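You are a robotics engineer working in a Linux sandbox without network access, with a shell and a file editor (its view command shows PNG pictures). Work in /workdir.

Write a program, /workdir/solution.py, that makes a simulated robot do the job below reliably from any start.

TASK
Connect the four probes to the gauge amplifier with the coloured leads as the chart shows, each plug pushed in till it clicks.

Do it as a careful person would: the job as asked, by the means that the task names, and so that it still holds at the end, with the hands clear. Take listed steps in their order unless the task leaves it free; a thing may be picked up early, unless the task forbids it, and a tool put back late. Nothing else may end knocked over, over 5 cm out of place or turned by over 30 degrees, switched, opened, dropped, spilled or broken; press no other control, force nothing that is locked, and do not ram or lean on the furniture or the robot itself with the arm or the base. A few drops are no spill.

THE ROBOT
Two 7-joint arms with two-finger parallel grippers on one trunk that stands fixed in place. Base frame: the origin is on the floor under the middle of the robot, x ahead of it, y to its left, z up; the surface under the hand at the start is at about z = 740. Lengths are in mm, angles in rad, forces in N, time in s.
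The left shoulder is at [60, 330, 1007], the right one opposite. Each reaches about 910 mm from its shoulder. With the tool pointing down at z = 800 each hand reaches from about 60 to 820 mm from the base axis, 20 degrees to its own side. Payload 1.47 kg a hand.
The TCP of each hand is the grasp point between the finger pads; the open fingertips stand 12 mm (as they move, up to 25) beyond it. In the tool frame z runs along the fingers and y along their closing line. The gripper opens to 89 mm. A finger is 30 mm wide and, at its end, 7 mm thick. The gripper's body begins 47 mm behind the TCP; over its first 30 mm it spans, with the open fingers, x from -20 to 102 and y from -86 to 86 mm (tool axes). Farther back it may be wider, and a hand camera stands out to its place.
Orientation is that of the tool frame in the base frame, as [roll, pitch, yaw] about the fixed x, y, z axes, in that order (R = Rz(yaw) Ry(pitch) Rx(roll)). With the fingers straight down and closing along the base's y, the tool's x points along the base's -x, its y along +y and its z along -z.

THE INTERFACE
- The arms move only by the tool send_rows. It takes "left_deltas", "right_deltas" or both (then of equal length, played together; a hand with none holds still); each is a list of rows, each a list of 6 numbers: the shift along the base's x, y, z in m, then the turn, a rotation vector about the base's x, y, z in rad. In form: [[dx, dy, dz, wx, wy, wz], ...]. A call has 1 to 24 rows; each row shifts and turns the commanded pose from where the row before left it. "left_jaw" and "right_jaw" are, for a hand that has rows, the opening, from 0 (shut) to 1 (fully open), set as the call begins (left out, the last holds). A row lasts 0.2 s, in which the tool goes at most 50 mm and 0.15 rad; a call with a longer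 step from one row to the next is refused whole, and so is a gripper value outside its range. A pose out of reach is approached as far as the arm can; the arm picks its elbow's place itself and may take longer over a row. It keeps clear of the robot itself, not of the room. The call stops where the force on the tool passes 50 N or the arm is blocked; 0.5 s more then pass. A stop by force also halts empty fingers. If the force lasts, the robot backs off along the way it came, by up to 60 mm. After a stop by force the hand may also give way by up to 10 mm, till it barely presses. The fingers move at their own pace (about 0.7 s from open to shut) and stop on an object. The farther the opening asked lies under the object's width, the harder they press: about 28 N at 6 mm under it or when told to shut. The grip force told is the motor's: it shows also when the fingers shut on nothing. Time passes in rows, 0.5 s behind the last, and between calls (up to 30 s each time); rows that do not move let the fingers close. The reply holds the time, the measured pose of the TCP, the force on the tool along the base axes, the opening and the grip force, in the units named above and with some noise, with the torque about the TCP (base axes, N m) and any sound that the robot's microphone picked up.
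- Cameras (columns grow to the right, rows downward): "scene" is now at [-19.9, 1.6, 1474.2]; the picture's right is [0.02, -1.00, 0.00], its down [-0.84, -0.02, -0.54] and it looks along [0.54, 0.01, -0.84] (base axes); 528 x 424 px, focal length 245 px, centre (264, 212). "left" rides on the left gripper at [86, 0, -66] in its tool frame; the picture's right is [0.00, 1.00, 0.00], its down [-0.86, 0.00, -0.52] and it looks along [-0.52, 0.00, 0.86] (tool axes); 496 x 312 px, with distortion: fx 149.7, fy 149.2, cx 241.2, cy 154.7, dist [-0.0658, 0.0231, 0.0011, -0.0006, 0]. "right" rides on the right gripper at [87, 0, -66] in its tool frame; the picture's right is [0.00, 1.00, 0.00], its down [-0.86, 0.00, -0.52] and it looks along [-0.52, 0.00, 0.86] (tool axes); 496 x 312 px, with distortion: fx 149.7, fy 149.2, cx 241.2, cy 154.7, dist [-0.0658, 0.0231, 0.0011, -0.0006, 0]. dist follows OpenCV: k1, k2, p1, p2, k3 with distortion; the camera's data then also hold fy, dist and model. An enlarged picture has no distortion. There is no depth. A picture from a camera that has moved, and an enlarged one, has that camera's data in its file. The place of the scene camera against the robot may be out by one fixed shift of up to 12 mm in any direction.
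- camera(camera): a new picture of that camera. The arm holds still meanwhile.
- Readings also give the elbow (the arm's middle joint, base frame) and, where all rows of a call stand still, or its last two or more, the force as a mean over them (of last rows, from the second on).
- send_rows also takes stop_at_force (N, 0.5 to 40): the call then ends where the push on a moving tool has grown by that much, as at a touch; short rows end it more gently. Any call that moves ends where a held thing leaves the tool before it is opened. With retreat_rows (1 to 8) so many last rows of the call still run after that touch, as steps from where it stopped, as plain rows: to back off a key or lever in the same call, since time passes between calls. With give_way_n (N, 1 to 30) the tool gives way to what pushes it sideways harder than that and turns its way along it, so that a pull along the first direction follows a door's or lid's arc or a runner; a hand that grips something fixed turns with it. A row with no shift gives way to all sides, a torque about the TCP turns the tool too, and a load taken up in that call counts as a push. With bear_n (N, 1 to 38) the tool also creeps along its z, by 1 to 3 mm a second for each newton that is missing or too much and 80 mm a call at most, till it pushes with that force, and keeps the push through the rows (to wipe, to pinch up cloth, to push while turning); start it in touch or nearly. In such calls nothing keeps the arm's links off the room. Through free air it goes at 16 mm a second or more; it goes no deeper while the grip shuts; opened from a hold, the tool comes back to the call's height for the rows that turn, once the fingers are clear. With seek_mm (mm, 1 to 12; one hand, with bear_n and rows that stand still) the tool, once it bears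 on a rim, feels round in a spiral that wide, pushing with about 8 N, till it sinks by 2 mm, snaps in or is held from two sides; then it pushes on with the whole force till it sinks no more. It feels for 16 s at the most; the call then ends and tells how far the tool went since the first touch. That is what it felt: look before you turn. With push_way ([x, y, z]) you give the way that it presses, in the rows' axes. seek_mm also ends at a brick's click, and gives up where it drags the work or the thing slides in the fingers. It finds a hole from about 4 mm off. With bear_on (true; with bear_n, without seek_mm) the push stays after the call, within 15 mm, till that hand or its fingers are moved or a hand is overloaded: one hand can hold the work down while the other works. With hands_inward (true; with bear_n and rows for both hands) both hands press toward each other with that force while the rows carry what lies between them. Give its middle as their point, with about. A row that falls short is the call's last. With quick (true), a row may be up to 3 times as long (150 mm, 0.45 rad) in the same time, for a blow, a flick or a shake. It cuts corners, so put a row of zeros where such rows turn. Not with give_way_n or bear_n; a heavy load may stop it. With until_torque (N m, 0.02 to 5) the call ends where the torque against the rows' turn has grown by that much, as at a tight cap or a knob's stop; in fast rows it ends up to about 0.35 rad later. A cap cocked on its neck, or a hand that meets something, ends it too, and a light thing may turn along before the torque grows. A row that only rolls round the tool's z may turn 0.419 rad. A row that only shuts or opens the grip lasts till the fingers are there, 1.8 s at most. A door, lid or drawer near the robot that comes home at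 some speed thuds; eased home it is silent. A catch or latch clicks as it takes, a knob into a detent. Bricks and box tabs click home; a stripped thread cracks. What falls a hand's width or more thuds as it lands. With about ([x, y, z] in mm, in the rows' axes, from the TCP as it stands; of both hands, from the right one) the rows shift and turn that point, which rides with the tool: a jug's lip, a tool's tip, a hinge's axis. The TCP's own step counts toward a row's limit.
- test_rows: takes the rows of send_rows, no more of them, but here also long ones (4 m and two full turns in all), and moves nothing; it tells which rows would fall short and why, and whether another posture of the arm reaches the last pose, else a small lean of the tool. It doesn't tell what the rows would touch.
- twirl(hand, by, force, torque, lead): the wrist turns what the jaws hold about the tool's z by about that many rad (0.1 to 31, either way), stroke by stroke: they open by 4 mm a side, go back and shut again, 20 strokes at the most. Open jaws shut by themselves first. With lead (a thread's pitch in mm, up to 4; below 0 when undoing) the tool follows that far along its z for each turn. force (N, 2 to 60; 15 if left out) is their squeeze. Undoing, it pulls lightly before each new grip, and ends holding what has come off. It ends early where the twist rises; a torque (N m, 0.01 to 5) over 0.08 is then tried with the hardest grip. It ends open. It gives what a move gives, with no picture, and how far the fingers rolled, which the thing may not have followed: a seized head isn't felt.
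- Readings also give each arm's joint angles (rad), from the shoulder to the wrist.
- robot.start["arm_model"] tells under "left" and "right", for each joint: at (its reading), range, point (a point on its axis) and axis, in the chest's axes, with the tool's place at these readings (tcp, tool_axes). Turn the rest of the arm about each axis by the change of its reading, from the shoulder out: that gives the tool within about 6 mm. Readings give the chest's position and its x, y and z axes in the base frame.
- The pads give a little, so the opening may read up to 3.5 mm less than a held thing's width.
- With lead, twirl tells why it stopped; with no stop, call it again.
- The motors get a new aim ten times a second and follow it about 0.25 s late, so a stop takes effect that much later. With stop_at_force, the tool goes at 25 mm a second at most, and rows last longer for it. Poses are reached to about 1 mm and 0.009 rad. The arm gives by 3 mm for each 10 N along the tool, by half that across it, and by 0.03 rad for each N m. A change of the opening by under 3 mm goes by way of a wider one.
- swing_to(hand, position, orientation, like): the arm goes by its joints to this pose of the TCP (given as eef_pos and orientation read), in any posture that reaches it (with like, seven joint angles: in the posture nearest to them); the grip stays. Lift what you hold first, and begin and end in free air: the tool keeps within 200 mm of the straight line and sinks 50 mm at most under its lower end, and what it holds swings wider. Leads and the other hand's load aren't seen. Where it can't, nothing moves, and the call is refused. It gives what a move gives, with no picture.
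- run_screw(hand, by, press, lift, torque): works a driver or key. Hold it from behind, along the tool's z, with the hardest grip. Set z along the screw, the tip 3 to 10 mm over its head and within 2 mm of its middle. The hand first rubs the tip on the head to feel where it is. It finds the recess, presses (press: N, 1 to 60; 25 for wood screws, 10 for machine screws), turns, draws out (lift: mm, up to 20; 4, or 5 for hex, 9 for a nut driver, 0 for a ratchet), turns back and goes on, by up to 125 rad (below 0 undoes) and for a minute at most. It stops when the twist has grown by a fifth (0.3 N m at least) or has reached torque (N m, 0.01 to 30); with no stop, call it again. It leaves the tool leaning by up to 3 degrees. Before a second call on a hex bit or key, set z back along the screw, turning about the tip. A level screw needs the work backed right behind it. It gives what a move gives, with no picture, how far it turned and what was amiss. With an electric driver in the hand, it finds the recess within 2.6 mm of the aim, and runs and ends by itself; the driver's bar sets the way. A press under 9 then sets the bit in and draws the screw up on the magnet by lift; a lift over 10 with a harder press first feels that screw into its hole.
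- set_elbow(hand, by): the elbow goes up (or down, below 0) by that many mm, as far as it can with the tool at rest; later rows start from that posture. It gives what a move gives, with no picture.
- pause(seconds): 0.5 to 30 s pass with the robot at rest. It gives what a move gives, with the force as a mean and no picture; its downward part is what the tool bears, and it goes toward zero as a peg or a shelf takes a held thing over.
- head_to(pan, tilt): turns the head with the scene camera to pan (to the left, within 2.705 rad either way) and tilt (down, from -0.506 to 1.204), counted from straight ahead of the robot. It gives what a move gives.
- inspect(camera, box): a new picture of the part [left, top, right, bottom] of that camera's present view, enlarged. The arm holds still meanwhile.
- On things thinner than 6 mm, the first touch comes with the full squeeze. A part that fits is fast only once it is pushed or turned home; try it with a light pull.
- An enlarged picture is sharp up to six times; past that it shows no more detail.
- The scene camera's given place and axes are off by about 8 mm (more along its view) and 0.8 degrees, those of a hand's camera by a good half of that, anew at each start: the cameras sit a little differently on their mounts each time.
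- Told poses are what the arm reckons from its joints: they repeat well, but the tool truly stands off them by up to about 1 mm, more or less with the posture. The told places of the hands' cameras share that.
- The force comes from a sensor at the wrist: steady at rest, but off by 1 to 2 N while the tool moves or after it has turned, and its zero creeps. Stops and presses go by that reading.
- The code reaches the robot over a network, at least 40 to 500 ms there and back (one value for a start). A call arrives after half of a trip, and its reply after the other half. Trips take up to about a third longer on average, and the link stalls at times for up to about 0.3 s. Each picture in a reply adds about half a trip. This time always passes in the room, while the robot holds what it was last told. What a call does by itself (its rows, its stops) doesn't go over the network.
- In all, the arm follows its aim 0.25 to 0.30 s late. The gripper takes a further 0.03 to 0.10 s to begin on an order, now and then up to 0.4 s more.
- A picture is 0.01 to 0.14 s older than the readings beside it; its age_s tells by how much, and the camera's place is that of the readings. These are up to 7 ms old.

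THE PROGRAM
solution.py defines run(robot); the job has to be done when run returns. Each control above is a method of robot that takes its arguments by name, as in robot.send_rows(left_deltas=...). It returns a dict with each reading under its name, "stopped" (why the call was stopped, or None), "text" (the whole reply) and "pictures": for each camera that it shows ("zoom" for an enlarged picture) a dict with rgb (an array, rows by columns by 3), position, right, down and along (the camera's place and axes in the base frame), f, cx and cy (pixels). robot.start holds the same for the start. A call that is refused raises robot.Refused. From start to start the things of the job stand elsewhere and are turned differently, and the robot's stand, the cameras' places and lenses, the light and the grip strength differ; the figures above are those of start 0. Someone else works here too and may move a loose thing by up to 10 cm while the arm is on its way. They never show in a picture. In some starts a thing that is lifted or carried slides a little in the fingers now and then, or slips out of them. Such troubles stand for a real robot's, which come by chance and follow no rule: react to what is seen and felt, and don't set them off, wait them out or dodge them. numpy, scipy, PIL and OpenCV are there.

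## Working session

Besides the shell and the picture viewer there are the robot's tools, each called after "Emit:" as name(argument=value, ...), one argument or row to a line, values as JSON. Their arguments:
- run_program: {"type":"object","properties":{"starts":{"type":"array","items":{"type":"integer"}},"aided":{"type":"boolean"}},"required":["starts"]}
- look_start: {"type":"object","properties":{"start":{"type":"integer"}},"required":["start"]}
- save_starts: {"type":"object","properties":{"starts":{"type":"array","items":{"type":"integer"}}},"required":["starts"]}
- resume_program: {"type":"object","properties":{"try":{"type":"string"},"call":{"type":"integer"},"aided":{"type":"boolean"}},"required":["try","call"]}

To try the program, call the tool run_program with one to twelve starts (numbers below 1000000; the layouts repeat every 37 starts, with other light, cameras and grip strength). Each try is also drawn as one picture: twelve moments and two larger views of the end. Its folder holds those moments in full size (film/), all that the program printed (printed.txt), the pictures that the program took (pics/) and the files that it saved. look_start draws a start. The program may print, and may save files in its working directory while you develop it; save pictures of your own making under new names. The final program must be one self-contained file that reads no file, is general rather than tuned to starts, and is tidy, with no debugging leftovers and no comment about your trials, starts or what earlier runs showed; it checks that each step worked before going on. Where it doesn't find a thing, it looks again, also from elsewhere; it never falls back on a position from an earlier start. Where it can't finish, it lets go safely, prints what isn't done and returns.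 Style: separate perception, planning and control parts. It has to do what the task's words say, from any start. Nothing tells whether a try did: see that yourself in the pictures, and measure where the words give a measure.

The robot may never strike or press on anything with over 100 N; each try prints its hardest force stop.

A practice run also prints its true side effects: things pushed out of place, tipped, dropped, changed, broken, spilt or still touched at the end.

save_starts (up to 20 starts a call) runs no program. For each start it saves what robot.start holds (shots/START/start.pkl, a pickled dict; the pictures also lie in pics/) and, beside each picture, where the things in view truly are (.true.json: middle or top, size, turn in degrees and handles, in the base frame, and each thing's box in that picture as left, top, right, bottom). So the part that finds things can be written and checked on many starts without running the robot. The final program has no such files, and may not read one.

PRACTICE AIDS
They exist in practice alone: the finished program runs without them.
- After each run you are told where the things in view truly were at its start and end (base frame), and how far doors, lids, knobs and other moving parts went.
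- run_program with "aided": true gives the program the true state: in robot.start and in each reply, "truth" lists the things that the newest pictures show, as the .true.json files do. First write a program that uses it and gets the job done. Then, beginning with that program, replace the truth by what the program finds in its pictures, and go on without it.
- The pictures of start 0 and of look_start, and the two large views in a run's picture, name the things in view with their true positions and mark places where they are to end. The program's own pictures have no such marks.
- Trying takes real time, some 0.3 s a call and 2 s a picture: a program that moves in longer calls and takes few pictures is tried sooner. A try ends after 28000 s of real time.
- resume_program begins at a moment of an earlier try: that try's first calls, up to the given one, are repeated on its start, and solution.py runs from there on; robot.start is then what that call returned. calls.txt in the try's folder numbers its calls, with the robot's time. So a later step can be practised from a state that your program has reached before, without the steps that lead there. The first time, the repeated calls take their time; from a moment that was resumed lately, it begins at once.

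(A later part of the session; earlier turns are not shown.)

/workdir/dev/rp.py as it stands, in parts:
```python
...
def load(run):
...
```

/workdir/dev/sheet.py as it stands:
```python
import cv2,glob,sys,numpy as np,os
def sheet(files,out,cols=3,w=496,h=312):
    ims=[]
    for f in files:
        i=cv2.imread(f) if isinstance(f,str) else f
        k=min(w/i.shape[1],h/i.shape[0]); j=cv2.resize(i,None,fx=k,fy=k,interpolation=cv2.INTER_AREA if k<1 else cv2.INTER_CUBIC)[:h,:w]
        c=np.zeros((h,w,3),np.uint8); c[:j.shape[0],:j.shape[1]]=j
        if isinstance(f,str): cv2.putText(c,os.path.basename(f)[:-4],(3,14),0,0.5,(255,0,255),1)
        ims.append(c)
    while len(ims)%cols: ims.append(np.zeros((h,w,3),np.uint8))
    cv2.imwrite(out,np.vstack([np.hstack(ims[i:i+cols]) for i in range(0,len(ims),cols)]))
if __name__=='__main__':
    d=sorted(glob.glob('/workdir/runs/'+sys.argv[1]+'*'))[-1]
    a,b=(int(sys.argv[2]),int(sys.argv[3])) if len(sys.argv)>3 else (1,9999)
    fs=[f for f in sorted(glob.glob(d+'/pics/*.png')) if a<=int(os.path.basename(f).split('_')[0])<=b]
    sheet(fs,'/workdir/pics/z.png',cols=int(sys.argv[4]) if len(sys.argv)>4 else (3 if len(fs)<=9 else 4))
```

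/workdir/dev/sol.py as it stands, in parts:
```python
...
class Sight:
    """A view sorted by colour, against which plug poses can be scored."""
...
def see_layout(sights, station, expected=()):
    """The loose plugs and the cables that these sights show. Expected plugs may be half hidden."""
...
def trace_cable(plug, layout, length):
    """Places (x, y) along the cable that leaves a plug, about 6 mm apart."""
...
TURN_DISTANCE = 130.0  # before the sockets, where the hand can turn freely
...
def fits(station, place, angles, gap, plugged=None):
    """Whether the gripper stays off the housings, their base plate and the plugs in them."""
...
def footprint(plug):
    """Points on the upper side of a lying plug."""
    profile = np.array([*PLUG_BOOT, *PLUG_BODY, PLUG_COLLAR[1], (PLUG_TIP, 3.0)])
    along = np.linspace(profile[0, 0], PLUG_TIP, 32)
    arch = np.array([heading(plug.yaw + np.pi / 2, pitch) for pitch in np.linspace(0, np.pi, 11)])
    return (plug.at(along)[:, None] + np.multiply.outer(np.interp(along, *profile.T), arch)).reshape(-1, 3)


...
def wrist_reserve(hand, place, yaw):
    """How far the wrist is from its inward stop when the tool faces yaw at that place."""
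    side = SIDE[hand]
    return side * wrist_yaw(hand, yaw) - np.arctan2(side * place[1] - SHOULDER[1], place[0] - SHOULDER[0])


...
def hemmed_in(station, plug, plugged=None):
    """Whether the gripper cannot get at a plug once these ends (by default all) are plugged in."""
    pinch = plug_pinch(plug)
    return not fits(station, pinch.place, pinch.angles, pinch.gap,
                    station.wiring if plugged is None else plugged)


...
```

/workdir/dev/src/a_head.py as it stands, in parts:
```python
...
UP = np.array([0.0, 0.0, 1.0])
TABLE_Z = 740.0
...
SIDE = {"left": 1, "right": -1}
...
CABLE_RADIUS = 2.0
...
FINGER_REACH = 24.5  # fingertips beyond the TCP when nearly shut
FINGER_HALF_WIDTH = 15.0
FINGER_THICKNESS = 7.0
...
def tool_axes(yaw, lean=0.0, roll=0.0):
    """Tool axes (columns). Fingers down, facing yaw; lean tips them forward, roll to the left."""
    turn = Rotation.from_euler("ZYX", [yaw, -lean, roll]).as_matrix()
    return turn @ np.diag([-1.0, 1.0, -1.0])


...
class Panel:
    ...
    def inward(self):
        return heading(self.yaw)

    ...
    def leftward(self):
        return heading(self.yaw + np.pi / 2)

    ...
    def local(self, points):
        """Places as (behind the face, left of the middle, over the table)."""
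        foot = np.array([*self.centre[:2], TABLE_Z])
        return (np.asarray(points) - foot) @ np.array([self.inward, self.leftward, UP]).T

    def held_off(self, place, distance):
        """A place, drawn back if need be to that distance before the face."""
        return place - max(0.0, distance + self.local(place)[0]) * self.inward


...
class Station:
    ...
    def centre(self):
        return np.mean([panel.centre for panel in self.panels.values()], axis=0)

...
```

```bash
cd /workdir && cat dev/src/b_view.py dev/src/e_plugs.py
```

```text
# ======================================================================================
# Perception: pictures
# ======================================================================================

class View:
    """An undistorted picture and its camera. fix is the camera's mounting error."""

    def __init__(self, picture, fix=np.zeros(6)):
        self.picture = picture
        self.rgb = np.asarray(picture["rgb"])
        self.f = float(picture["f"])
        self.middle = np.array([picture["cx"], picture["cy"]], float) - 0.5
        told = np.array([picture["right"], picture["down"], picture["along"]], float)
        self.position = np.asarray(picture["position"], float) + fix[:3] @ told
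        self.axes = Rotation.from_rotvec(fix[3:]).as_matrix() @ told

    @property
    def grey(self):
        return self.rgb.astype(np.float32).mean(axis=2)

    @property
    def size(self):
        return np.array(self.rgb.shape[1::-1])

    def project(self, points):
        local = (np.asarray(points, float) - self.position) @ self.axes.T
        return self.middle + self.f * local[..., :2] / np.maximum(local[..., 2:], 1.0)

    def rays(self, pixels):
        flat = (np.asarray(pixels, float) - self.middle) / self.f
        return flat @ self.axes[:2] + self.axes[2]

    def on_plane(self, pixels, point, normal):
        rays = self.rays(pixels)
        reach = ((point - self.position) @ normal) / (rays @ normal)
        return self.position + rays * reach[..., None]

    def at_height(self, pixels, z):
        return self.on_plane(pixels, z * UP, UP)

    def shows(self, points, margin=0):
        pixels = self.project(points)
        return np.all((pixels >= margin) & (pixels <= self.size - 1 - margin), axis=-1)

    def sample(self, image, grid):
        """The image's values at a 2-D grid of places in the room."""
        pixels = self.project(grid).astype(np.float32)
        return cv2.remap(image, pixels[..., 0], pixels[..., 1], cv2.INTER_LINEAR,
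                         borderMode=cv2.BORDER_REPLICATE)


def plane_grid(origin, across, down, half_across, half_down, step):
    """Places on a plane, laid out like the pixels of a picture centred on origin."""
    columns = np.arange(-round(half_across / step), round(half_across / step) + 1) * step
    rows = np.arange(-round(half_down / step), round(half_down / step) + 1) * step
    return origin + columns[None, :, None] * across + rows[:, None, None] * down


def disc(diameter):
    size = int(diameter) // 2 * 2 + 1
    y, x = np.mgrid[:size, :size] - size // 2
    return (np.hypot(x, y) <= diameter / 2).astype(np.uint8)


def neutral_colour(rgb):
    """The colour of the pale surfaces that fill most of a picture."""
    pixels = rgb.reshape(-1, 3)[::7].astype(np.float32)
    value = pixels.max(axis=1)
    pale = (value - pixels.min(axis=1) < 0.45 * value) & (value >= np.percentile(value, 60))
    return np.median(pixels[pale] if pale.sum() > 50 else pixels, axis=0)


def colour_maps(rgb, neutral):
    """For each lead colour, and for 'black', how much each pixel has of it (0 to 1)."""
    level = (rgb.astype(np.float32) + 4) / (neutral + 4)
    red, green, blue = cv2.split(cv2.GaussianBlur(level, (0, 0), 0.6))
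    value = np.maximum(np.maximum(red, green), blue)
    strength = {
        "red": (red - np.maximum(green, blue) - 0.5 * np.abs(green - blue), 0.22, 0.42),
        "yellow": (np.minimum(red, green) - blue - 0.5 * np.abs(red - 1.1 * green), 0.17, 0.37),
        "green": (green - np.maximum(red, blue), 0.12, 0.26),
        "blue": (np.minimum(blue - red, 1.6 * (blue - green)), 0.28, 0.48),
    }
    maps = {name: np.clip((excess / (value + 0.05) - low) / (high - low), 0, 1)
            for name, (excess, low, high) in strength.items()}
    coloured = np.maximum.reduce(list(maps.values()))
    maps["black"] = np.clip((0.55 - value) / 0.25, 0, 1) * (1 - coloured)
    return maps


# ======================================================================================
# Perception: plugs and cables
# ======================================================================================

RING = np.linspace(0, 2 * np.pi, 20, endpoint=False)


def outline(view, plug, part):
    """The outline in the picture of one round part of a plug."""
    side = heading(plug.yaw + np.pi / 2)
    over = heading(plug.yaw, plug.pitch + np.pi / 2)
    circle = np.outer(np.cos(RING), side) + np.outer(np.sin(RING), over)
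    points = np.vstack([plug.at(along) + radius * circle for along, radius in part])
    return cv2.convexHull(view.project(points).astype(np.float32))[:, 0]


class Sight:
    """A view sorted by colour, against which plug poses can be scored."""

    def __init__(self, view, neutral=None):
        self.view = view
        self.neutral = neutral_colour(view.rgb) if neutral is None else neutral
        self.maps = colour_maps(view.rgb, self.neutral)
        self.hidden, self.row_sums = {}, {}
        for name, share in self.maps.items():
            others = sum(self.maps[colour] for colour in COLOURS if colour != name)
            if name in COLOURS:
                others = cv2.dilate(others, disc(4))
            self.hidden[name] = hidden = np.minimum(others, 1 - share)
            for key, votes in ((name, 2 * share - 1 + hidden), ("over " + name, hidden)):
                self.row_sums[key] = np.cumsum(votes, axis=1) - votes / 2

    def votes_inside(self, name, polygon):
        """Pixels of that colour less the other pixels, inside a convex polygon."""
        x, y = polygon.T.astype(float)
        count = max(16, int(np.ptp(y)))
        rows = y.min() + (np.arange(count) + 0.5) * np.ptp(y) / count
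        part = (rows[:, None] - y) / (np.roll(y, 1) - y + 1e-9)
        crosses, columns = (part >= 0) & (part <= 1), x + part * (np.roll(x, 1) - x)
        ends = [np.where(crosses, columns, x.max()).min(axis=1), np.where(crosses, columns, x.min()).max(axis=1)]
        left, right = ndimage.map_coordinates(self.row_sums[name], [[rows, rows], ends], order=1, mode="nearest")
        return float(np.mean(right - left)) * np.ptp(y)

    def votes_visible(self, name, polygon, cover):
        votes = self.votes_inside(name, polygon)
        if cover is not None:
            area, shared = cv2.intersectConvexConvex(polygon, cover)
            if area > 0.5 and shared is not None:
                votes -= self.votes_inside(name, shared[:, 0])
        return votes

    def score(self, plug):
        """The pixels that speak for a plug in this pose, less those against; other leads abstain."""
        view = self.view
        body, boot = outline(view, plug, PLUG_BODY), outline(view, plug, PLUG_BOOT)
        camera_along = (view.position - plug.centre) @ plug.axis
        if camera_along < PLUG_BODY[0][0]:
            return self.votes_visible(plug.colour, body, boot) + self.votes_inside("black", boot)
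        collar = outline(view, plug, PLUG_COLLAR) if camera_along > PLUG_BODY[1][0] else None
        return self.votes_visible(plug.colour, body, collar) + self.votes_visible("black", boot, body)

    def score_with_tail(self, plug):
        return self.score(plug) + self.votes_inside(plug.colour, outline(self.view, plug, PLUG_TAIL))

    def full_score(self, plug):
        """The score of a plug at that place in a perfect picture."""
        body = outline(self.view, plug, PLUG_BODY)
        return 1.15 * (cv2.contourArea(body) - 0.4 * self.votes_inside("over " + plug.colour, body))


def best_pose(rating, steps):
    """The offsets, searched in units of steps, that give the highest rating."""
    count = len(steps)
    found = np.zeros(count)
    for size in (1.0, 0.4):
        simplex = found + size * np.vstack([np.zeros(count), np.eye(count)])
        found = minimize(lambda x: -rating(x * steps), found, method="Nelder-Mead",
                         options={"initial_simplex": simplex, "xatol": 0.04, "fatol": 1e-3}).x
    return found * steps


def fit_lying(sight, guess):
    """Refine the pose of a plug that lies on the table."""
    size = sight.full_score(guess)

    def moved(x):
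        return replace(guess, centre=guess.centre + [x[0], x[1], 0], yaw=guess.yaw + x[2])

    plug = moved(best_pose(lambda x: sight.score(moved(x)) / size, np.array([2.0, 2.0, 0.15])))
    return replace(plug, score=sight.score(plug) / size)


def fit_held(sight, guess):
    """Refine the pose of a plug between the fingers, where it can slide and tip but not swing."""
    size = sight.full_score(guess)
    ways = np.array([heading(guess.yaw), heading(guess.yaw + np.pi / 2), UP])
    usual = np.array([3.0, 1.0, 1.2, 0.1])

    def moved(x):
        return replace(guess, centre=guess.centre + x[:3] @ ways, pitch=guess.pitch + x[3])

    def rating(x):
        return sight.score(moved(x)) / size - 0.01 * np.sum(np.sqrt(1 + (x / usual) ** 2))

    rough = max((np.array([along, 0, 0, pitch]) for along in range(-15, 16, 3)
                 for pitch in (-0.4, -0.2, 0.0, 0.2, 0.4)), key=rating)
    plug = moved(rough + best_pose(lambda x: rating(rough + x), usual))
    return replace(plug, score=sight.score(plug) / size)


def fit_raised(near, far, seen):
    """The pose of a plug that may be off the table, sought along the ray on which far has seen it."""
    ray = (seen.centre - far.view.position) / (far.view.position - seen.centre)[2]
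    foot = seen.centre + (seen.centre[2] - LYING_Z) * ray

    def lifted(height, dip):
        x, y, z = seen.axis + dip * ray
        return Plug(seen.colour, foot - height * ray, np.arctan2(y, x), np.arctan2(z, np.hypot(x, y)))

    def moved(x):
        return Plug(guess.colour, guess.centre + x[:3], guess.yaw + x[3], guess.pitch + x[4])

    guess = max((lifted(height, dip) for height in range(0, 90, 4) for dip in (-0.3, 0, 0.3, 0.7, 1.3)),
                key=lambda plug: near.score(plug) / near.full_score(plug))
    sizes = {sight: sight.full_score(guess) for sight in (near, far)}
    plug = moved(best_pose(lambda x: sum(sight.score(moved(x)) / size for sight, size in sizes.items()),
                           np.array([2.0, 2.0, 2.0, 0.15, 0.15])))
    return replace(plug, score=min(sight.score(plug) / size for sight, size in sizes.items()))


def standing_out(sight, seat):
    """How far a sight shows a plug short of being home; infinite if it shows none at that socket."""
    size = sight.full_score(seat)

    def moved(x):
        return replace(seat, centre=seat.at(-x[0]) + x[1] * heading(seat.yaw + np.pi / 2))

    out, aside = best_pose(lambda x: sight.score(moved(x)) / size, np.array([3.0, 1.5]))
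    score = sight.score(moved((out, aside))) / size
    if score > 0.2: print("DBG seated", round(out, 1), round(aside, 1), round(score, 2))
    return out if score > 0.35 and abs(aside) < 5 and abs(out) < PIN_LENGTH + 4 else np.inf


def find_plugs(sight, colour, allowed):
    """Likely poses of plugs of one colour that lie at allowed places on the table."""
    view = sight.view
    middle = view.at_height(view.size / 2, LYING_Z)
    scale = view.f / ((middle - view.position) @ view.axes[2])
    own, hidden = (cv2.GaussianBlur(share[colour], (0, 0), 4.5 * scale)
                   for share in (sight.maps, sight.hidden))
    thick = own / (1 - 0.5 * hidden)
    peaks = (thick > 0.48) & (thick == ndimage.maximum_filter(thick, size=int(14 * scale) | 1))
    rows, columns = np.nonzero(peaks)
    order = np.argsort(-thick[rows, columns])
    places = view.at_height(np.c_[columns, rows][order].reshape(-1, 2), LYING_Z)
    guesses = [max((Plug(colour, place, yaw) for yaw in RING), key=sight.score_with_tail)
               for place in [place for place in places if allowed(place)][:14]]
    return [guess for guess in guesses if sight.score(guess) > 0.15 * sight.full_score(guess)]


def distinct(plugs):
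    """The first of each group of finds at the same place."""
    kept = []
    for plug in plugs:
        if all(np.linalg.norm(plug.centre - other.centre) > 12 for other in kept):
            kept.append(plug)
    return kept


def cable_points(sight, colour, plugs):
    """Places on the table that a colour's cable covers in a sight, its plugs left out."""
    mask = (sight.maps[colour] > 0.5).astype(np.uint8)
    for plug in plugs:
        if plug.colour == colour:
            swollen = [(along * 1.2, radius + 2) for along, radius in PLUG_BODY]
            cv2.fillConvexPoly(mask, np.round(outline(sight.view, plug, swollen)).astype(np.int32), 0)
    return sight.view.at_height(np.c_[columns, rows].reshape(-1, 2), TABLE_Z + 3)


def see_layout(sights, station, expected=()):
    """The loose plugs and the cables that these sights show. Expected plugs may be half hidden."""
    finds = []
    for sight in sights:
        fresh = [guess for colour in COLOURS for guess in find_plugs(sight, colour, station.on_bench)]
        for guesses, least, credit in ((expected, 0.28, 0.15), (fresh, 0.6 if expected else 0.44, 0.0)):
            fitted = [fit_lying(sight, guess) for guess in guesses
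                      if sight.view.shows(guess.at(np.array([-20, 14]))).all()]
            finds += [(plug.score + credit, plug) for plug in fitted if plug.score > least]
    plugs = distinct(plug for _, plug in sorted(finds, key=lambda find: -find[0]))
    cables = {colour: np.vstack([cable_points(sight, colour, plugs) for sight in sights])
              for colour in COLOURS}
    return Layout(plugs, cables, sights)


def find_again(plug, close, overall):
    """The plug in a close look that answers to one seen before, or None.

    If both looks together show it off the table, it is entered so in the close look's layout.
    """
    def distance(other):
        return np.linalg.norm(other.centre - plug.centre)

    lying = min((p for p in close.plugs if p.colour == plug.colour), key=distance, default=None)
    if lying and distance(lying) < 4 and lying.score > 0.65:
        return lying
    near = close.sights[0]
    lifted = max((fit_raised(near, far, plug) for far in overall.sights if far.view.shows(plug.centre)),
                 key=lambda p: p.score, default=None)
    print("DBG lifted", lying and (np.round(lying.centre - plug.centre, 1), round(lying.score, 2)), lifted and (np.round(lifted.centre - plug.centre, 1), round(np.degrees(lifted.pitch)), round(lifted.score, 2)))
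    if not lifted or lifted.centre[2] < LYING_Z + 2.5 or lifted.score < 0.45:
        return lying
    shadow = near.view.at_height(near.view.project(lifted.centre), LYING_Z)
    close.plugs = [lifted] + [p for p in close.plugs
                              if p.colour != plug.colour or np.linalg.norm(p.centre - shadow) > 20]
    return lifted


def trace_cable(plug, layout, length):
    """Places (x, y) along the cable that leaves a plug, about 6 mm apart."""
    points = layout.cables[plug.colour][:, :2]
    line, way = [plug.at(PLUG_BOOT[0][0])[:2]], -plug.axis[:2]
    while length > 0:
        offsets = points - line[-1]
        distances = np.linalg.norm(offsets, axis=1)
        ahead = offsets @ way > 0.75 * distances
        rings = (ahead & (np.abs(distances - stride) < 1.5) for stride in (6, 12, 18))
        ring = next((ring for ring in rings if ring.sum() > 2), None)
        if ring is None:
            break
        stride = np.median(offsets[ring], axis=0)
        line.append(line[-1] + stride)
        length -= np.linalg.norm(stride)
        way = way + stride / np.linalg.norm(stride)
        way /= np.linalg.norm(way)
    return np.array(line)


def raised(points, eye, colour, sights):
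    """Cable points seen from an eye, moved up their rays to where other sights show that cable."""
    rays = (eye - points) / (eye - points)[:, 2:]
    ladder = points[:, None] + np.arange(0.0, 110.0, 3.0)[:, None] * rays[:, None]
    agreed = np.zeros(ladder.shape[:2], bool)
    for sight in sights:
        near_cable = cv2.dilate((sight.maps[colour] > 0.4).astype(np.uint8), disc(5))
        pixels = np.moveaxis(sight.view.project(ladder), -1, 0)[::-1]
        agreed |= ndimage.map_coordinates(near_cable, pixels, order=0) > 0
    return ladder[np.arange(len(points)), agreed.argmax(axis=1)]


def merged(close, overall):
    """A close look's layout, given heights and filled up round its edge from the overall one."""
    view = close.sights[0].view
    plugs = [plug for plug in overall.plugs if not view.shows(plug.at(np.array([-25, 25]))).all()
             and all(np.linalg.norm(plug.centre - other.centre) > 15 for other in close.plugs)]
    cables = {colour: np.vstack([raised(close.cables[colour], view.position, colour, overall.sights),
                                 points[~view.shows(points, 4)]])
              for colour, points in overall.cables.items()}
    return Layout(close.plugs + plugs, cables, close.sights)
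```

```bash
cd /workdir/dev && cat t29.py mv.py rp.py dbg.py t34.py; ls ../runs | tail -15; ls ../runs/*031* | head -30
```

```text
"""replans recorded close looks: t29.py run:call ..."""
from rp import *
import time
for a in sys.argv[1:]:
    r,j=a.split(':'); j=int(j); log,job,view=load('01[578]_start'+r); st=job.station
    d=sorted(glob.glob('/workdir/runs/01[578]_start'+r))[-1]
    for w in [l.split() for l in open(d+'/log.txt')]:
        if int(w[0])>=j: break
        if len(w)>4 and w[2]=='---': end=End(w[3],w[4]); i=int(w[0])
        if len(w)>4 and w[2]=='push' and w[-1]=='True': st.seated.add(end)
    ov=see_layout([Sight(view(i-1)),Sight(view(i))],st); loose=assign_ends(st,ov)
    cl=see_layout([Sight(view(j))],st,loose.values()); p=find_again(loose[end],cl,ov); L=merged(cl,ov); t=time.time()
    g=plan_grip(st,L,end,p,[]); s=plan_shift(st,L,end,p,lambda x:0,[]); k=hemmed_in(st,p,st.seated) and plan_rake(st,L,end,p,[])
    print(a,end.colour,'grip',g and g.gap,'shift',s and ((s.pinch.place-p.centre).round().tolist(),s.pinch.width,s.pinch.run_up,round(s.room),(s.place-s.pinch.place).round().tolist()),'rake',k and ((k[0]-p.centre).round().tolist(),np.degrees(k[1]).round().tolist()),round(time.time()-t,1))
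"""mv.py start first last: moves"""
from rp import *
log,job,view=load('*_start'+sys.argv[1])
for i in range(int(sys.argv[2]),int(sys.argv[3])+1):
    n,k,x=log[i]
    if n!='send_rows': print(i,n,k.get('camera','')); continue
    h='left' if 'left_deltas' in k else 'right'
    print(i,h,len(k[h+'_deltas']),np.array(x[h+'_eef_pos']).round(),'yaw',round(np.degrees(wrap(x[h+'_orientation'][2]-np.pi))),'gap',x[h+'_finger_gap'],'F',x[h+'_wrist_force'],(x['stopped'] or '')[:17],[l for l in x['text'].splitlines() if l.startswith('heard')])
"""offline helpers: load(run) -> (log, job with station measured)"""
import pickle,glob,sys
sys.path.insert(0,'/workdir/dev')
import sol
from sol import *
from sheet import sheet
np.set_printoptions(suppress=True,precision=2,linewidth=170)
class Replay:
    class Refused(Exception): pass
    def __init__(s,log): s.log=log; s.start=log[0][2]; s.i=0
    def __getattr__(s,n):
        def f(**k):
            j=s.i+1
            if n=='send_rows' and s.log[j][0]!=n: return s.last
            while s.log[j][0]!=n: j+=1
            s.i=j
            if n=='send_rows': s.last=s.log[j][2]
            return s.log[j][2]
        return f
def load(run):
    d=sorted(glob.glob('/workdir/runs/'+run))[-1]
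    log=pickle.load(open(d+'/rec.pkl','rb'))
    sol.print=lambda *a,**k:None
    job=Job(Replay(log))
    try:
        P,W,F=pickle.load(open(d+'/st.pkl','rb'))
        job.station=Station({h:Panel(PROBES if n=='probes' else AMPLIFIER,c,y) for h,(n,c,y) in P.items()},{End(*e):i for e,i in W.items()})
        job.scene.fix=F['scene']
        for h in SIDE: job.hands[h].camera.fix=F[h]
    except FileNotFoundError:
        for h in job.hands.values(): h.park()
        job.find_station()
        pickle.dump(({h:(p.shape.name,p.centre,p.yaw) for h,p in job.station.panels.items()},{tuple(e):i for e,i in job.station.wiring.items()},{'scene':job.scene.fix,**{h:job.hands[h].camera.fix for h in SIDE}}),open(d+'/st.pkl','wb'))
    sol.print=print
    def view(i):
        n,k,r=log[i]; c=k['camera']
        return View(r['pictures'].get('zoom') or r['pictures'][c],job.scene.fix if c=='scene' else job.hands[c].camera.fix)
    return log,job,view
BGR={'red':(0,0,255),'yellow':(0,255,255),'green':(0,255,0),'blue':(255,80,0),'black':(90,90,90)}
def bgr(v): return cv2.cvtColor(v.rgb,cv2.COLOR_RGB2BGR).copy()
def maps(s): return np.clip(sum(s.maps[c][...,None]*np.array(v) for c,v in BGR.items()),0,255).astype(np.uint8)
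def draw(im,v,p,col=(255,0,255)):
    for part in (PLUG_BODY,PLUG_BOOT,PLUG_COLLAR): cv2.polylines(im,[np.round(outline(v,p,part)*8).astype(np.int32)],True,col,1,cv2.LINE_AA,3)
    return im
def tag(im,t): cv2.putText(im,str(t),(3,16),0,0.55,(255,0,255),1); return im

import pickle as _pk
np.set_printoptions(suppress=True,linewidth=200)
class _Rec:
    def __init__(s,r): s.r=r; s.start=r.start; s.Refused=r.Refused; s.log=[('start',{},r.start)]
    def __getattr__(s,n):
        def f(**k):
            x=getattr(s.r,n)(**k); s.log.append((n,k,x)); return x
        return f
_run=run
def run(robot):
    import builtins,traceback
    rec=_Rec(robot); out=open('log.txt','w')
    def pr(*a,**k): builtins.print(len(rec.log)-1,*a,file=out,flush=True)
    globals()['print']=pr; globals()['REC']=rec
    try: _run(rec)
    except Exception: pr(traceback.format_exc()); builtins.print('CRASH')
    finally:
        _pk.dump(rec.log,open('rec.pkl','wb')); out.close()
        builtins.print(open('log.txt').read().splitlines()[-1][:200])
from rp import *
ims=[]
for a in sys.argv[1:]:
    r,*js=a.split(':'); log,job,view=load('*_start'+r)
    ims+=[tag(bgr(view(int(j))),f'{r}:{j}') for j in js]
sheet(ims,'/workdir/pics/z.png',3,528,380)
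029_start3
029_start5
030_start160
031_start161
031_start162
031_start165
031_start167
031_start169
031_start170
031_start176
031_start179
031_start180
031_start183
031_start196
031_start197
../runs/031_start161:
calls.txt
film
film.png
log.txt
pics
printed.txt
rec.pkl
solution.py

../runs/031_start162:
calls.txt
film
film.png
log.txt
pics
printed.txt
rec.pkl
solution.py

../runs/031_start165:
calls.txt
film
film.png
log.txt
pics
printed.txt
rec.pkl
solution.py
```

```bash
cd /workdir/dev && grep -v "DBG seated\|DBG push\|DBG held" ../runs/031_start170/log.txt | cut -c1-170 | head -90; python3 t34.py 170:96:97:99; grep -n "" ../runs/031_start170/calls.txt | sed -n 95,101p | cut -c1-150
```

```text
16 DBG cal left [-6.843 -0.78   5.137  0.003  0.004 -0.001] [504.3  90.8 846.2] 20 0.12
27 DBG cal right [-5.201  1.498  4.477 -0.005 -0.003  0.007] [ 505.3 -208.8  791.7] 25 0.09
31 DBG [-2.103  0.346 -6.428 -0.002  0.001  0.012] [0, 1, 3, 2, 2, 0, 1, 4]
33 DBG --- green right None 8 8 53
35 DBG close [ 349.9 -245.4  747. ] [ 0.1 -0.   0. ] 0 273 -2 0.78
38 DBG take [ 0.2 -0.1  0. ] 14.0 [0.3 0.2 0.2]
50 DBG --- red right None 7 7 88
52 DBG close [ 422.  -416.3  747. ] [-0.  -0.8  0. ] 0 283 -2 0.79
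55 DBG take [-0.3  0.1 -0.3] 14.0 [ 0.1 -0.2 -0.2]
67 DBG --- red left None 6 6 120
69 DBG close [396.  180.8 747. ] [0.5 0.  0. ] 0 92 1 0.81
72 DBG take [-0.4 -0.2 -0.2] 14.0 [ 0.  -0.1  0.3]
84 DBG --- blue left None 5 5 153
86 DBG close [435.1 223.5 747. ] [ 0.2 -0.8  0. ] 0 91 2 0.79
86 DBG rake [450. 224. 769.] [-74.  -0.   0.]
97 DBG --- blue right None 5 5 183
99 DBG close [ 486.  -317.5  747. ] [-0.3 -0.8  0. ] 0 281 -1 0.8
99 The blue lead, right end: there is no room for the fingers.
106 DBG --- blue right None 5 5 194
108 DBG close [ 486.  -317.5  747. ] [-0.2 -0.8  0. ] 0 281 -2 0.8
108 The blue lead, right end: there is no room for the fingers.
115 DBG --- blue right None 5 5 205
117 DBG close [ 486.2 -317.5  747. ] [-0.  -0.7  0. ] 0 281 -1 0.8
117 The blue lead, right end: there is no room for the fingers.
124 DBG --- blue right None 5 5 216
126 DBG close [ 486.  -317.7  747. ] [-0.2 -0.9  0. ] 0 281 -2 0.8
126 The blue lead, right end: there is no room for the fingers.
133 DBG --- blue right None 5 5 228
135 DBG close [ 486.1 -317.2  747. ] [-0.2 -0.5  0. ] 0 281 -1 0.81
135 The blue lead, right end: there is no room for the fingers.
142 DBG --- blue right None 5 5 240
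144 DBG close [ 486.1 -317.6  747. ] [-0.2 -0.8  0. ] 0 281 -1 0.81
144 The blue lead, right end: there is no room for the fingers.
151 DBG --- blue right None 5 5 251
153 DBG close [ 486.2 -317.5  747. ] [-0.  -0.8  0. ] 0 281 -1 0.81
153 The blue lead, right end: there is no room for the fingers.
160 DBG --- green left None 5 5 263
162 DBG close [300.6 297.5 747. ] [0.2 0.1 0. ] 0 96 2 0.8
165 DBG take [0.5 0.3 0.2] 14.0 [ 0.2 -0.1  0.2]
177 DBG --- blue left None 4 4 297
179 DBG close [368.8 216.7 747. ] [0.5 0.  0. ] 0 117 2 0.8
182 DBG take [ 0.6 -0.1 -0.2] 14.0 [ 0.2 -0.1  0. ]
194 DBG --- yellow left None 3 3 331
196 DBG close [300.9 187.9 747. ] [ 0.5 -0.4  0. ] 0 89 0 0.84
199 DBG take [-0.  -0.4 -0.9] 14.0 [0. 0. 0.]
211 DBG --- yellow right None 2 2 363
213 DBG close [ 277.8 -339.1  747. ] [-0.4  0.5  0. ] 0 263 -2 0.82
216 DBG take [-0.4  0.2 -0.1] 13.6 [ 0.2 -0.1 -0.1]
228 DBG --- blue right None 1 1 396
230 DBG close [ 462.  -296.7  747. ] [-0.2 -0.4  0. ] 0 278 -3 0.78
230 DBG rake [ 476. -277.  769.] [-97.   0.   0.]
240 DBG posture right [ 0.232 -0.654 -0.483  2.393 -0.291  1.363 -2.239] [ 348.5 -449.6 1019.7]
242 DBG --- blue right None 1 1 429
244 DBG close [ 361.1 -305.8  747. ] [-0.3 -0.2  0. ] 0 252 -4 0.77
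247 DBG take [ 0.2 -0.2  0. ] 14.0 [ 0.1  0.1 -0.1]
267 Not done: the right arm cannot get clear. Still to be plugged in: nothing.
95:95 183.4 s send_rows
96:96 183.7 s inspect
97:97 184.1 s inspect
98:98 187.7 s send_rows
99:99 188.0 s inspect
100:100 189.5 s send_rows
101:101 191.2 s send_rows
```

View /workdir/pics/z.png

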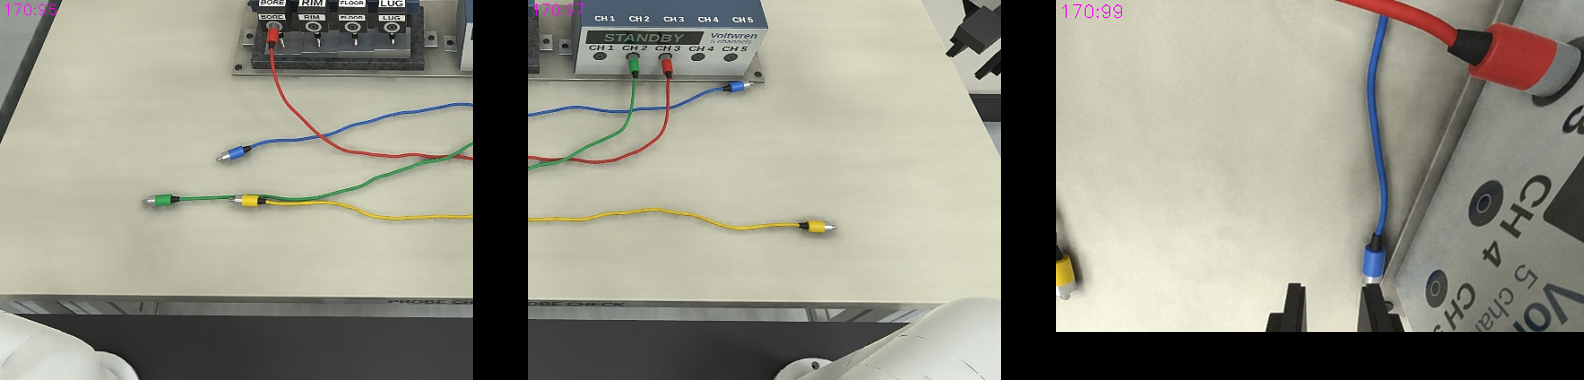

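```bash
cd /workdir/dev && python3 mv.py 170 248 267 | cut -c1-170; python3 - <<'E'
from rp import *
log,job,view=load('031_start170')
for i in (244,245,248,249,251,254,255,257,258,259,260,261):
    n,k,x=log[i]
    if n=='send_rows': print(i,x['right_joint angles'],x['right_elbow'])
print(log[257][2]['text'][:900])
print(log[258][2]['text'][:400])
E
```

```text
248 right 24 [ 460. -301.  835.] yaw 0 gap 14.0 F [-0.1, 0.2, -0.6]  []
249 right 4 [ 459. -301.  811.] yaw 0 gap 14.0 F [0.1, 0.5, -0.5]  []
250 inspect right
251 right 2 [ 470. -303.  812.] yaw 0 gap 14.0 F [0.2, 0.7, -0.8]  []
252 right 17 [ 482. -303.  812.] yaw 0 gap 13.6 F [-15.3, 2.0, 6.4]  ['heard: snap']
253 right 1 [ 482. -303.  811.] yaw 0 gap 13.6 F [-0.8, 2.6, -0.8]  []
254 right 1 [ 482. -303.  811.] yaw 0 gap 24.0 F [-0.2, 0.0, 0.1]  []
255 right 4 [ 482. -303.  851.] yaw 0 gap 24.0 F [-0.3, 0.1, 0.3]  []
256 inspect right
257 right 12 [ 482. -303.  851.] yaw 0 gap 24.0 F [-0.5, 0.0, 0.4]  []
258 right 12 [ 482. -303.  851.] yaw 0 gap 24.0 F [-0.6, 0.0, 0.3]  []
259 right 12 [ 482. -303.  851.] yaw 0 gap 24.0 F [-0.4, -0.2, 0.3]  []
260 left 1 [ 349.  450. 1019.] yaw 57 gap 24.4 F [-0.8, 1.5, -0.1]  []
261 left 4 [ 349.  450. 1059.] yaw 57 gap 24.4 F [-0.8, 1.1, -0.1]  []
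262 left 3 [ 349.  450. 1019.] yaw 57 gap 24.4 F [-0.9, 1.5, 0.0]  []
263 right 1 [ 482. -303.  851.] yaw 0 gap 24.0 F [0.0, 0.0, 0.3]  []
264 right 4 [ 482. -303.  851.] yaw 0 gap 24.0 F [-0.1, 0.0, 0.3]  []
265 right 12 [ 482. -303.  851.] yaw 0 gap 24.0 F [-0.2, 0.0, 0.5]  []
266 right 12 [ 482. -303.  851.] yaw 0 gap 24.0 F [0.0, 0.0, 0.3]  []
267 right 12 [ 482. -303.  851.] yaw 0 gap 24.0 F [-0.1, -0.1, 0.4]  []
245 [0.194, -0.18, -0.106, 2.833, -0.049, 0.492, -1.126] [60.1, -336.0, 1305.1]
248 [0.557, -0.012, -0.483, 2.478, -0.012, 0.668, -3.06] [108.9, -328.0, 1300.9]
249 [-0.028, 0.049, 0.101, 2.498, -0.01, 0.59, -3.061] [126.0, -327.1, 1296.8]
251 [-0.031, 0.073, 0.098, 2.461, -0.014, 0.6, -3.065] [134.1, -327.0, 1295.1]
254 [-0.033, 0.11, 0.098, 2.416, -0.017, 0.611, -3.067] [144.0, -328.0, 1292.1]
255 [-0.037, 0.019, 0.101, 2.386, -0.002, 0.731, -3.079] [117.8, -327.1, 1299.0]
257 [-0.037, 0.019, 0.101, 2.386, -0.002, 0.731, -3.079] [117.8, -327.1, 1299.0]
258 [-0.037, 0.019, 0.101, 2.386, -0.002, 0.731, -3.079] [117.8, -327.1, 1299.0]
259 [-0.037, 0.019, 0.101, 2.386, -0.002, 0.731, -3.079] [117.8, -327.1, 1299.0]
260 [-0.037, 0.019, 0.101, 2.386, -0.002, 0.731, -3.079] [117.8, -327.1, 1299.0]
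261 [-0.042, 0.019, 0.106, 2.386, -0.002, 0.731, -3.079] [117.8, -327.1, 1299.0]
t: 459.8
left_eef_pos: [349.4, 449.8, 1019.4]
left_orientation: [-3.14, 0.002, -2.14]
left_wrist_force: [-0.7, 1.4, -0.1]
left_torque: [-0.2, -0.11, -0.01]
left_finger_gap: 24.4
left_grip_force: 0.1
left_joint angles: [-0.206, -0.578, -0.148, 2.409, -0.084, 1.306, -2.449]
left_elbow: [-56.0, 314.0, 1281.0]
right_eef_pos: [482.0, -302.9, 850.6]
right_orientation: [-3.141, 0.005, -3.138]
right_wrist_force: [-0.5, 0.0, 0.4]
right_torque: [0.0, -0.07, 0.0]
right_finger_gap: 24.0
right_grip_force: 0.1
right_joint angles: [-0.037, 0.019, 0.101, 2.386, -0.002, 0.731, -3.079]
right_elbow: [117.8, -327.1, 1299.0]
right hand out of reach, approached as far as the arm can: row 1 (row 1: joint 7 at its end (1 is at the shoulder); short by 29.0 mm and 0.0 rad)
right joints allow a turn about the tool's z of: [6.109, 0.0]
chest position: [-0.1, 0.1, 1007.0]
chest axes: [[1.0, 0.0, 0.0], [0.0, 1.0, 0.0
t: 460.8
left_eef_pos: [349.4, 449.8, 1019.4]
left_orientation: [-3.14, 0.002, -2.14]
left_wrist_force: [-0.8, 1.4, -0.1]
left_torque: [-0.19, -0.13, -0.01]
left_finger_gap: 24.4
left_grip_force: 0.0
left_joint angles: [-0.206, -0.578, -0.148, 2.409, -0.084, 1.306, -2.449]
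left_elbow: [-56.0, 314.0, 1281.0]
right_eef_pos: [482.0, -302.9, 850.6]
right_orientation: [-3.141, 0.005, -3.138]
right_wris
```

```bash
cd /workdir/dev && cat > t40.py <<'E'
from rp import *
import re
from collections import Counter
for d in sorted(glob.glob('/workdir/runs/0[123][12578]_start*')):
    if d.split('/')[-1][:3] not in ('015','017','018','022','031'): continue
    try: log=pickle.load(open(d+'/rec.pkl','rb'))
    except Exception as e: print(d,e); continue
    out=[]; mn=0
    for i,(n,k,x) in enumerate(log):
        if n!='send_rows': continue
        mn=min(mn,x['right_joint angles'][6])
        for l in x['text'].splitlines():
            if 'out of reach' in l:
                h=l.split()[0]; out.append((i,h,np.round(x[h+'_eef_pos']).astype(int).tolist(),re.findall(r'joint \d at its end|[a-z ]+;',l)[:1]))
    if out or mn<-3.0: print(d[-12:],mn,out[:2],len(out))
print([j['range'] for j in log[0][2]['arm_model']['right']['joints']] if 'joints' in log[0][2]['arm_model']['right'] else str(log[0][2]['arm_model']['right'])[:900])
E
python3 t40.py 2>&1 | cut -c1-260
```

```text
/015_start38 -3.07 [] 0
/015_start40 -3.063 [] 0
/015_start41 -3.067 [] 0
/015_start45 -3.086 [] 0
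/015_start47 -3.067 [] 0
/015_start48 -3.056 [] 0
/015_start53 -3.028 [] 0
/015_start54 -3.067 [] 0
/015_start61 -2.59 [(117, 'right', [228, -323, 792], []), (126, 'right', [228, -323, 792], [])] 3
/015_start66 -3.032 [] 0
/015_start72 -3.056 [] 0
/017_start76 -3.053 [] 0
/017_start79 -2.747 [(9, 'left', [483, 195, 961], [])] 1
/017_start80 -3.058 [] 0
/017_start81 -3.061 [] 0
/017_start87 -3.067 [] 0
/017_start89 -3.053 [] 0
/017_start92 -3.079 [] 0
/017_start93 -3.072 [] 0
/017_start94 -3.081 [] 0
/017_start95 -3.065 [] 0
018_start100 -2.564 [(102, 'left', [409, 364, 771], []), (104, 'left', [414, 364, 799], ['joint 3 at its end'])] 2
018_start105 -3.063 [] 0
018_start106 -3.075 [] 0
/018_start96 -3.063 [] 0
/018_start97 -3.07 [] 0
022_start119 -3.028 [] 0
022_start120 -3.074 [] 0
022_start126 -3.072 [] 0
022_start131 -3.058 [] 0
022_start134 -3.044 [] 0
022_start135 -3.053 [] 0
022_start138 -3.07 [] 0
022_start141 -3.042 [] 0
022_start146 -3.065 [] 0
031_start161 -3.028 [] 0
031_start162 -3.077 [] 0
031_start165 -3.07 [] 0
031_start167 -3.075 [] 0
031_start169 -3.03 [] 0
031_start170 -3.079 [(257, 'right', [482, -303, 851], ['joint 7 at its end']), (258, 'right', [482, -303, 851], ['joint 7 at its end'])] 7
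031_start179 -3.058 [] 0
031_start180 -3.065 [] 0
031_start183 -3.074 [] 0
031_start196 -3.047 [] 0
{'at': [1.44653, -0.39619, -0.89692, 2.16194, -0.32341, 1.25105, -2.44835], 'range': [[-3.05433, 3.05433], [-2.02458, 2.05949], [-3.05433, 3.05433], [-0.05236, 3.15905], [-3.05433, 3.05433], [-1.65806, 3.10669], [-3.05433, 3.05433]], 'point': [[60.0, -330.0, 0
```

```bash
cd /workdir/dev && sed -i "s/01\[578\]_start/0[0-9][0-9]_start/g" t29.py && cat > t41.py <<'E'
exec(open('t29.py').read())
panel=st.panels[end.hand]
print(panel.local(p.centre),np.degrees(p.yaw), hemmed_in(st,p,st.seated))
line = np.vstack([p.centre[:2], trace_cable(p, L, 150)])
lead = np.vstack([footprint(p)[:, :2], line + CABLE_RADIUS * panel.inward[:2]])
for target, lean in product(line[:16], np.radians([12, 25,35])):
    abreast = lead[np.abs((lead - target) @ panel.leftward[:2]) < FINGER_THICKNESS + 4]
    heel = np.array([*target, TABLE_Z]) + (((abreast - target) @ panel.inward[:2]).max() + 5) * panel.inward
    stroke = panel.held_off(heel, TURN_DISTANCE) - heel
    outward = max(0.0, 0.25 - wrist_reserve(end.hand, heel + stroke, panel.yaw))
    angles = (panel.yaw + SIDE[end.hand] * outward, lean, 0.0)
    place = heel - tool_axes(*angles) @ [FINGER_HALF_WIDTH, 0, FINGER_REACH]
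    print(panel.local(heel).round(),round(np.degrees(lean)),round(outward,2),fits(st, place + 3 * UP, angles, 0.0),fits(st, place + 3 * UP, angles, 0.0,[]),end=' | ')
    if lean>0.6: print()
for i in (33,50,67,84):
    ov=see_layout([Sight(view(i-1)),Sight(view(i))],st); print(i,[(q.centre[:2].round().tolist()) for q in ov.plugs if q.colour=='blue'])
E
python3 t41.py 170:99
```

```text
170:99 blue grip None shift None rake None 0.2
[ -19.21 -108.75    7.  ] 281.09680860297965 True
[  -5. -109.    0.] 12 0.21 False False | [  -5. -109.    0.] 25 0.21 False False | [  -5. -109.    0.] 35 0.21 False False | 
[ -9. -89.   0.] 12 0.15 False False | [ -9. -89.   0.] 25 0.15 False False | [ -9. -89.   0.] 35 0.15 False False | 
[-14. -83.   0.] 12 0.13 False False | [-14. -83.   0.] 25 0.13 False False | [-14. -83.   0.] 35 0.13 False False | 
[-15. -77.   0.] 12 0.11 False False | [-15. -77.   0.] 25 0.11 False False | [-15. -77.   0.] 35 0.11 False False | 
[-16. -72.   0.] 12 0.09 False False | [-16. -72.   0.] 25 0.09 False False | [-16. -72.   0.] 35 0.09 False False | 
[-17. -66.   0.] 12 0.08 False False | [-17. -66.   0.] 25 0.08 False False | [-17. -66.   0.] 35 0.08 False False | 
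[-20. -61.   0.] 12 0.06 False False | [-20. -61.   0.] 25 0.06 False False | [-20. -61.   0.] 35 0.06 False False | 
[-20. -55.   0.] 12 0.04 False False | [-20. -55.   0.] 25 0.04 False False | [-20. -55.   0.] 35 0.04 False False | 
[-22. -50.   0.] 12 0.03 False False | [-22. -50.   0.] 25 0.03 False False | [-22. -50.   0.] 35 0.03 False False | 
[-24. -45.   0.] 12 0.01 False False | [-24. -45.   0.] 25 0.01 False False | [-24. -45.   0.] 35 0.01 False False | 
[-27. -40.   0.] 12 0.0 False False | [-27. -40.   0.] 25 0.0 False False | [-27. -40.   0.] 35 0.0 False False | 
[-30. -35.   0.] 12 0.0 False False | [-30. -35.   0.] 25 0.0 False True | [-30. -35.   0.] 35 0.0 False True | 
[-33. -30.   0.] 12 0.0 False True | [-33. -30.   0.] 25 0.0 False True | [-33. -30.   0.] 35 0.0 False True | 
[-36. -24.   0.] 12 0.0 False True | [-36. -24.   0.] 25 0.0 False True | [-36. -24.   0.] 35 0.0 False True | 
[-38. -19.   0.] 12 0.0 False True | [-38. -19.   0.] 25 0.0 False True | [-38. -19.   0.] 35 0.0 False True | 
[-41. -13.   0.] 12 0.0 False True | [-41. -13.   0.] 25 0.0 False True | [-41. -13.   0.] 35 0.0 False True | 
33 [[435.0, 224.0], [421.0, -318.0]]
50 [[435.0, 224.0], [421.0, -318.0]]
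67 [[435.0, 224.0], [421.0, -318.0]]
84 [[435.0, 224.0], [421.0, -318.0]]
```

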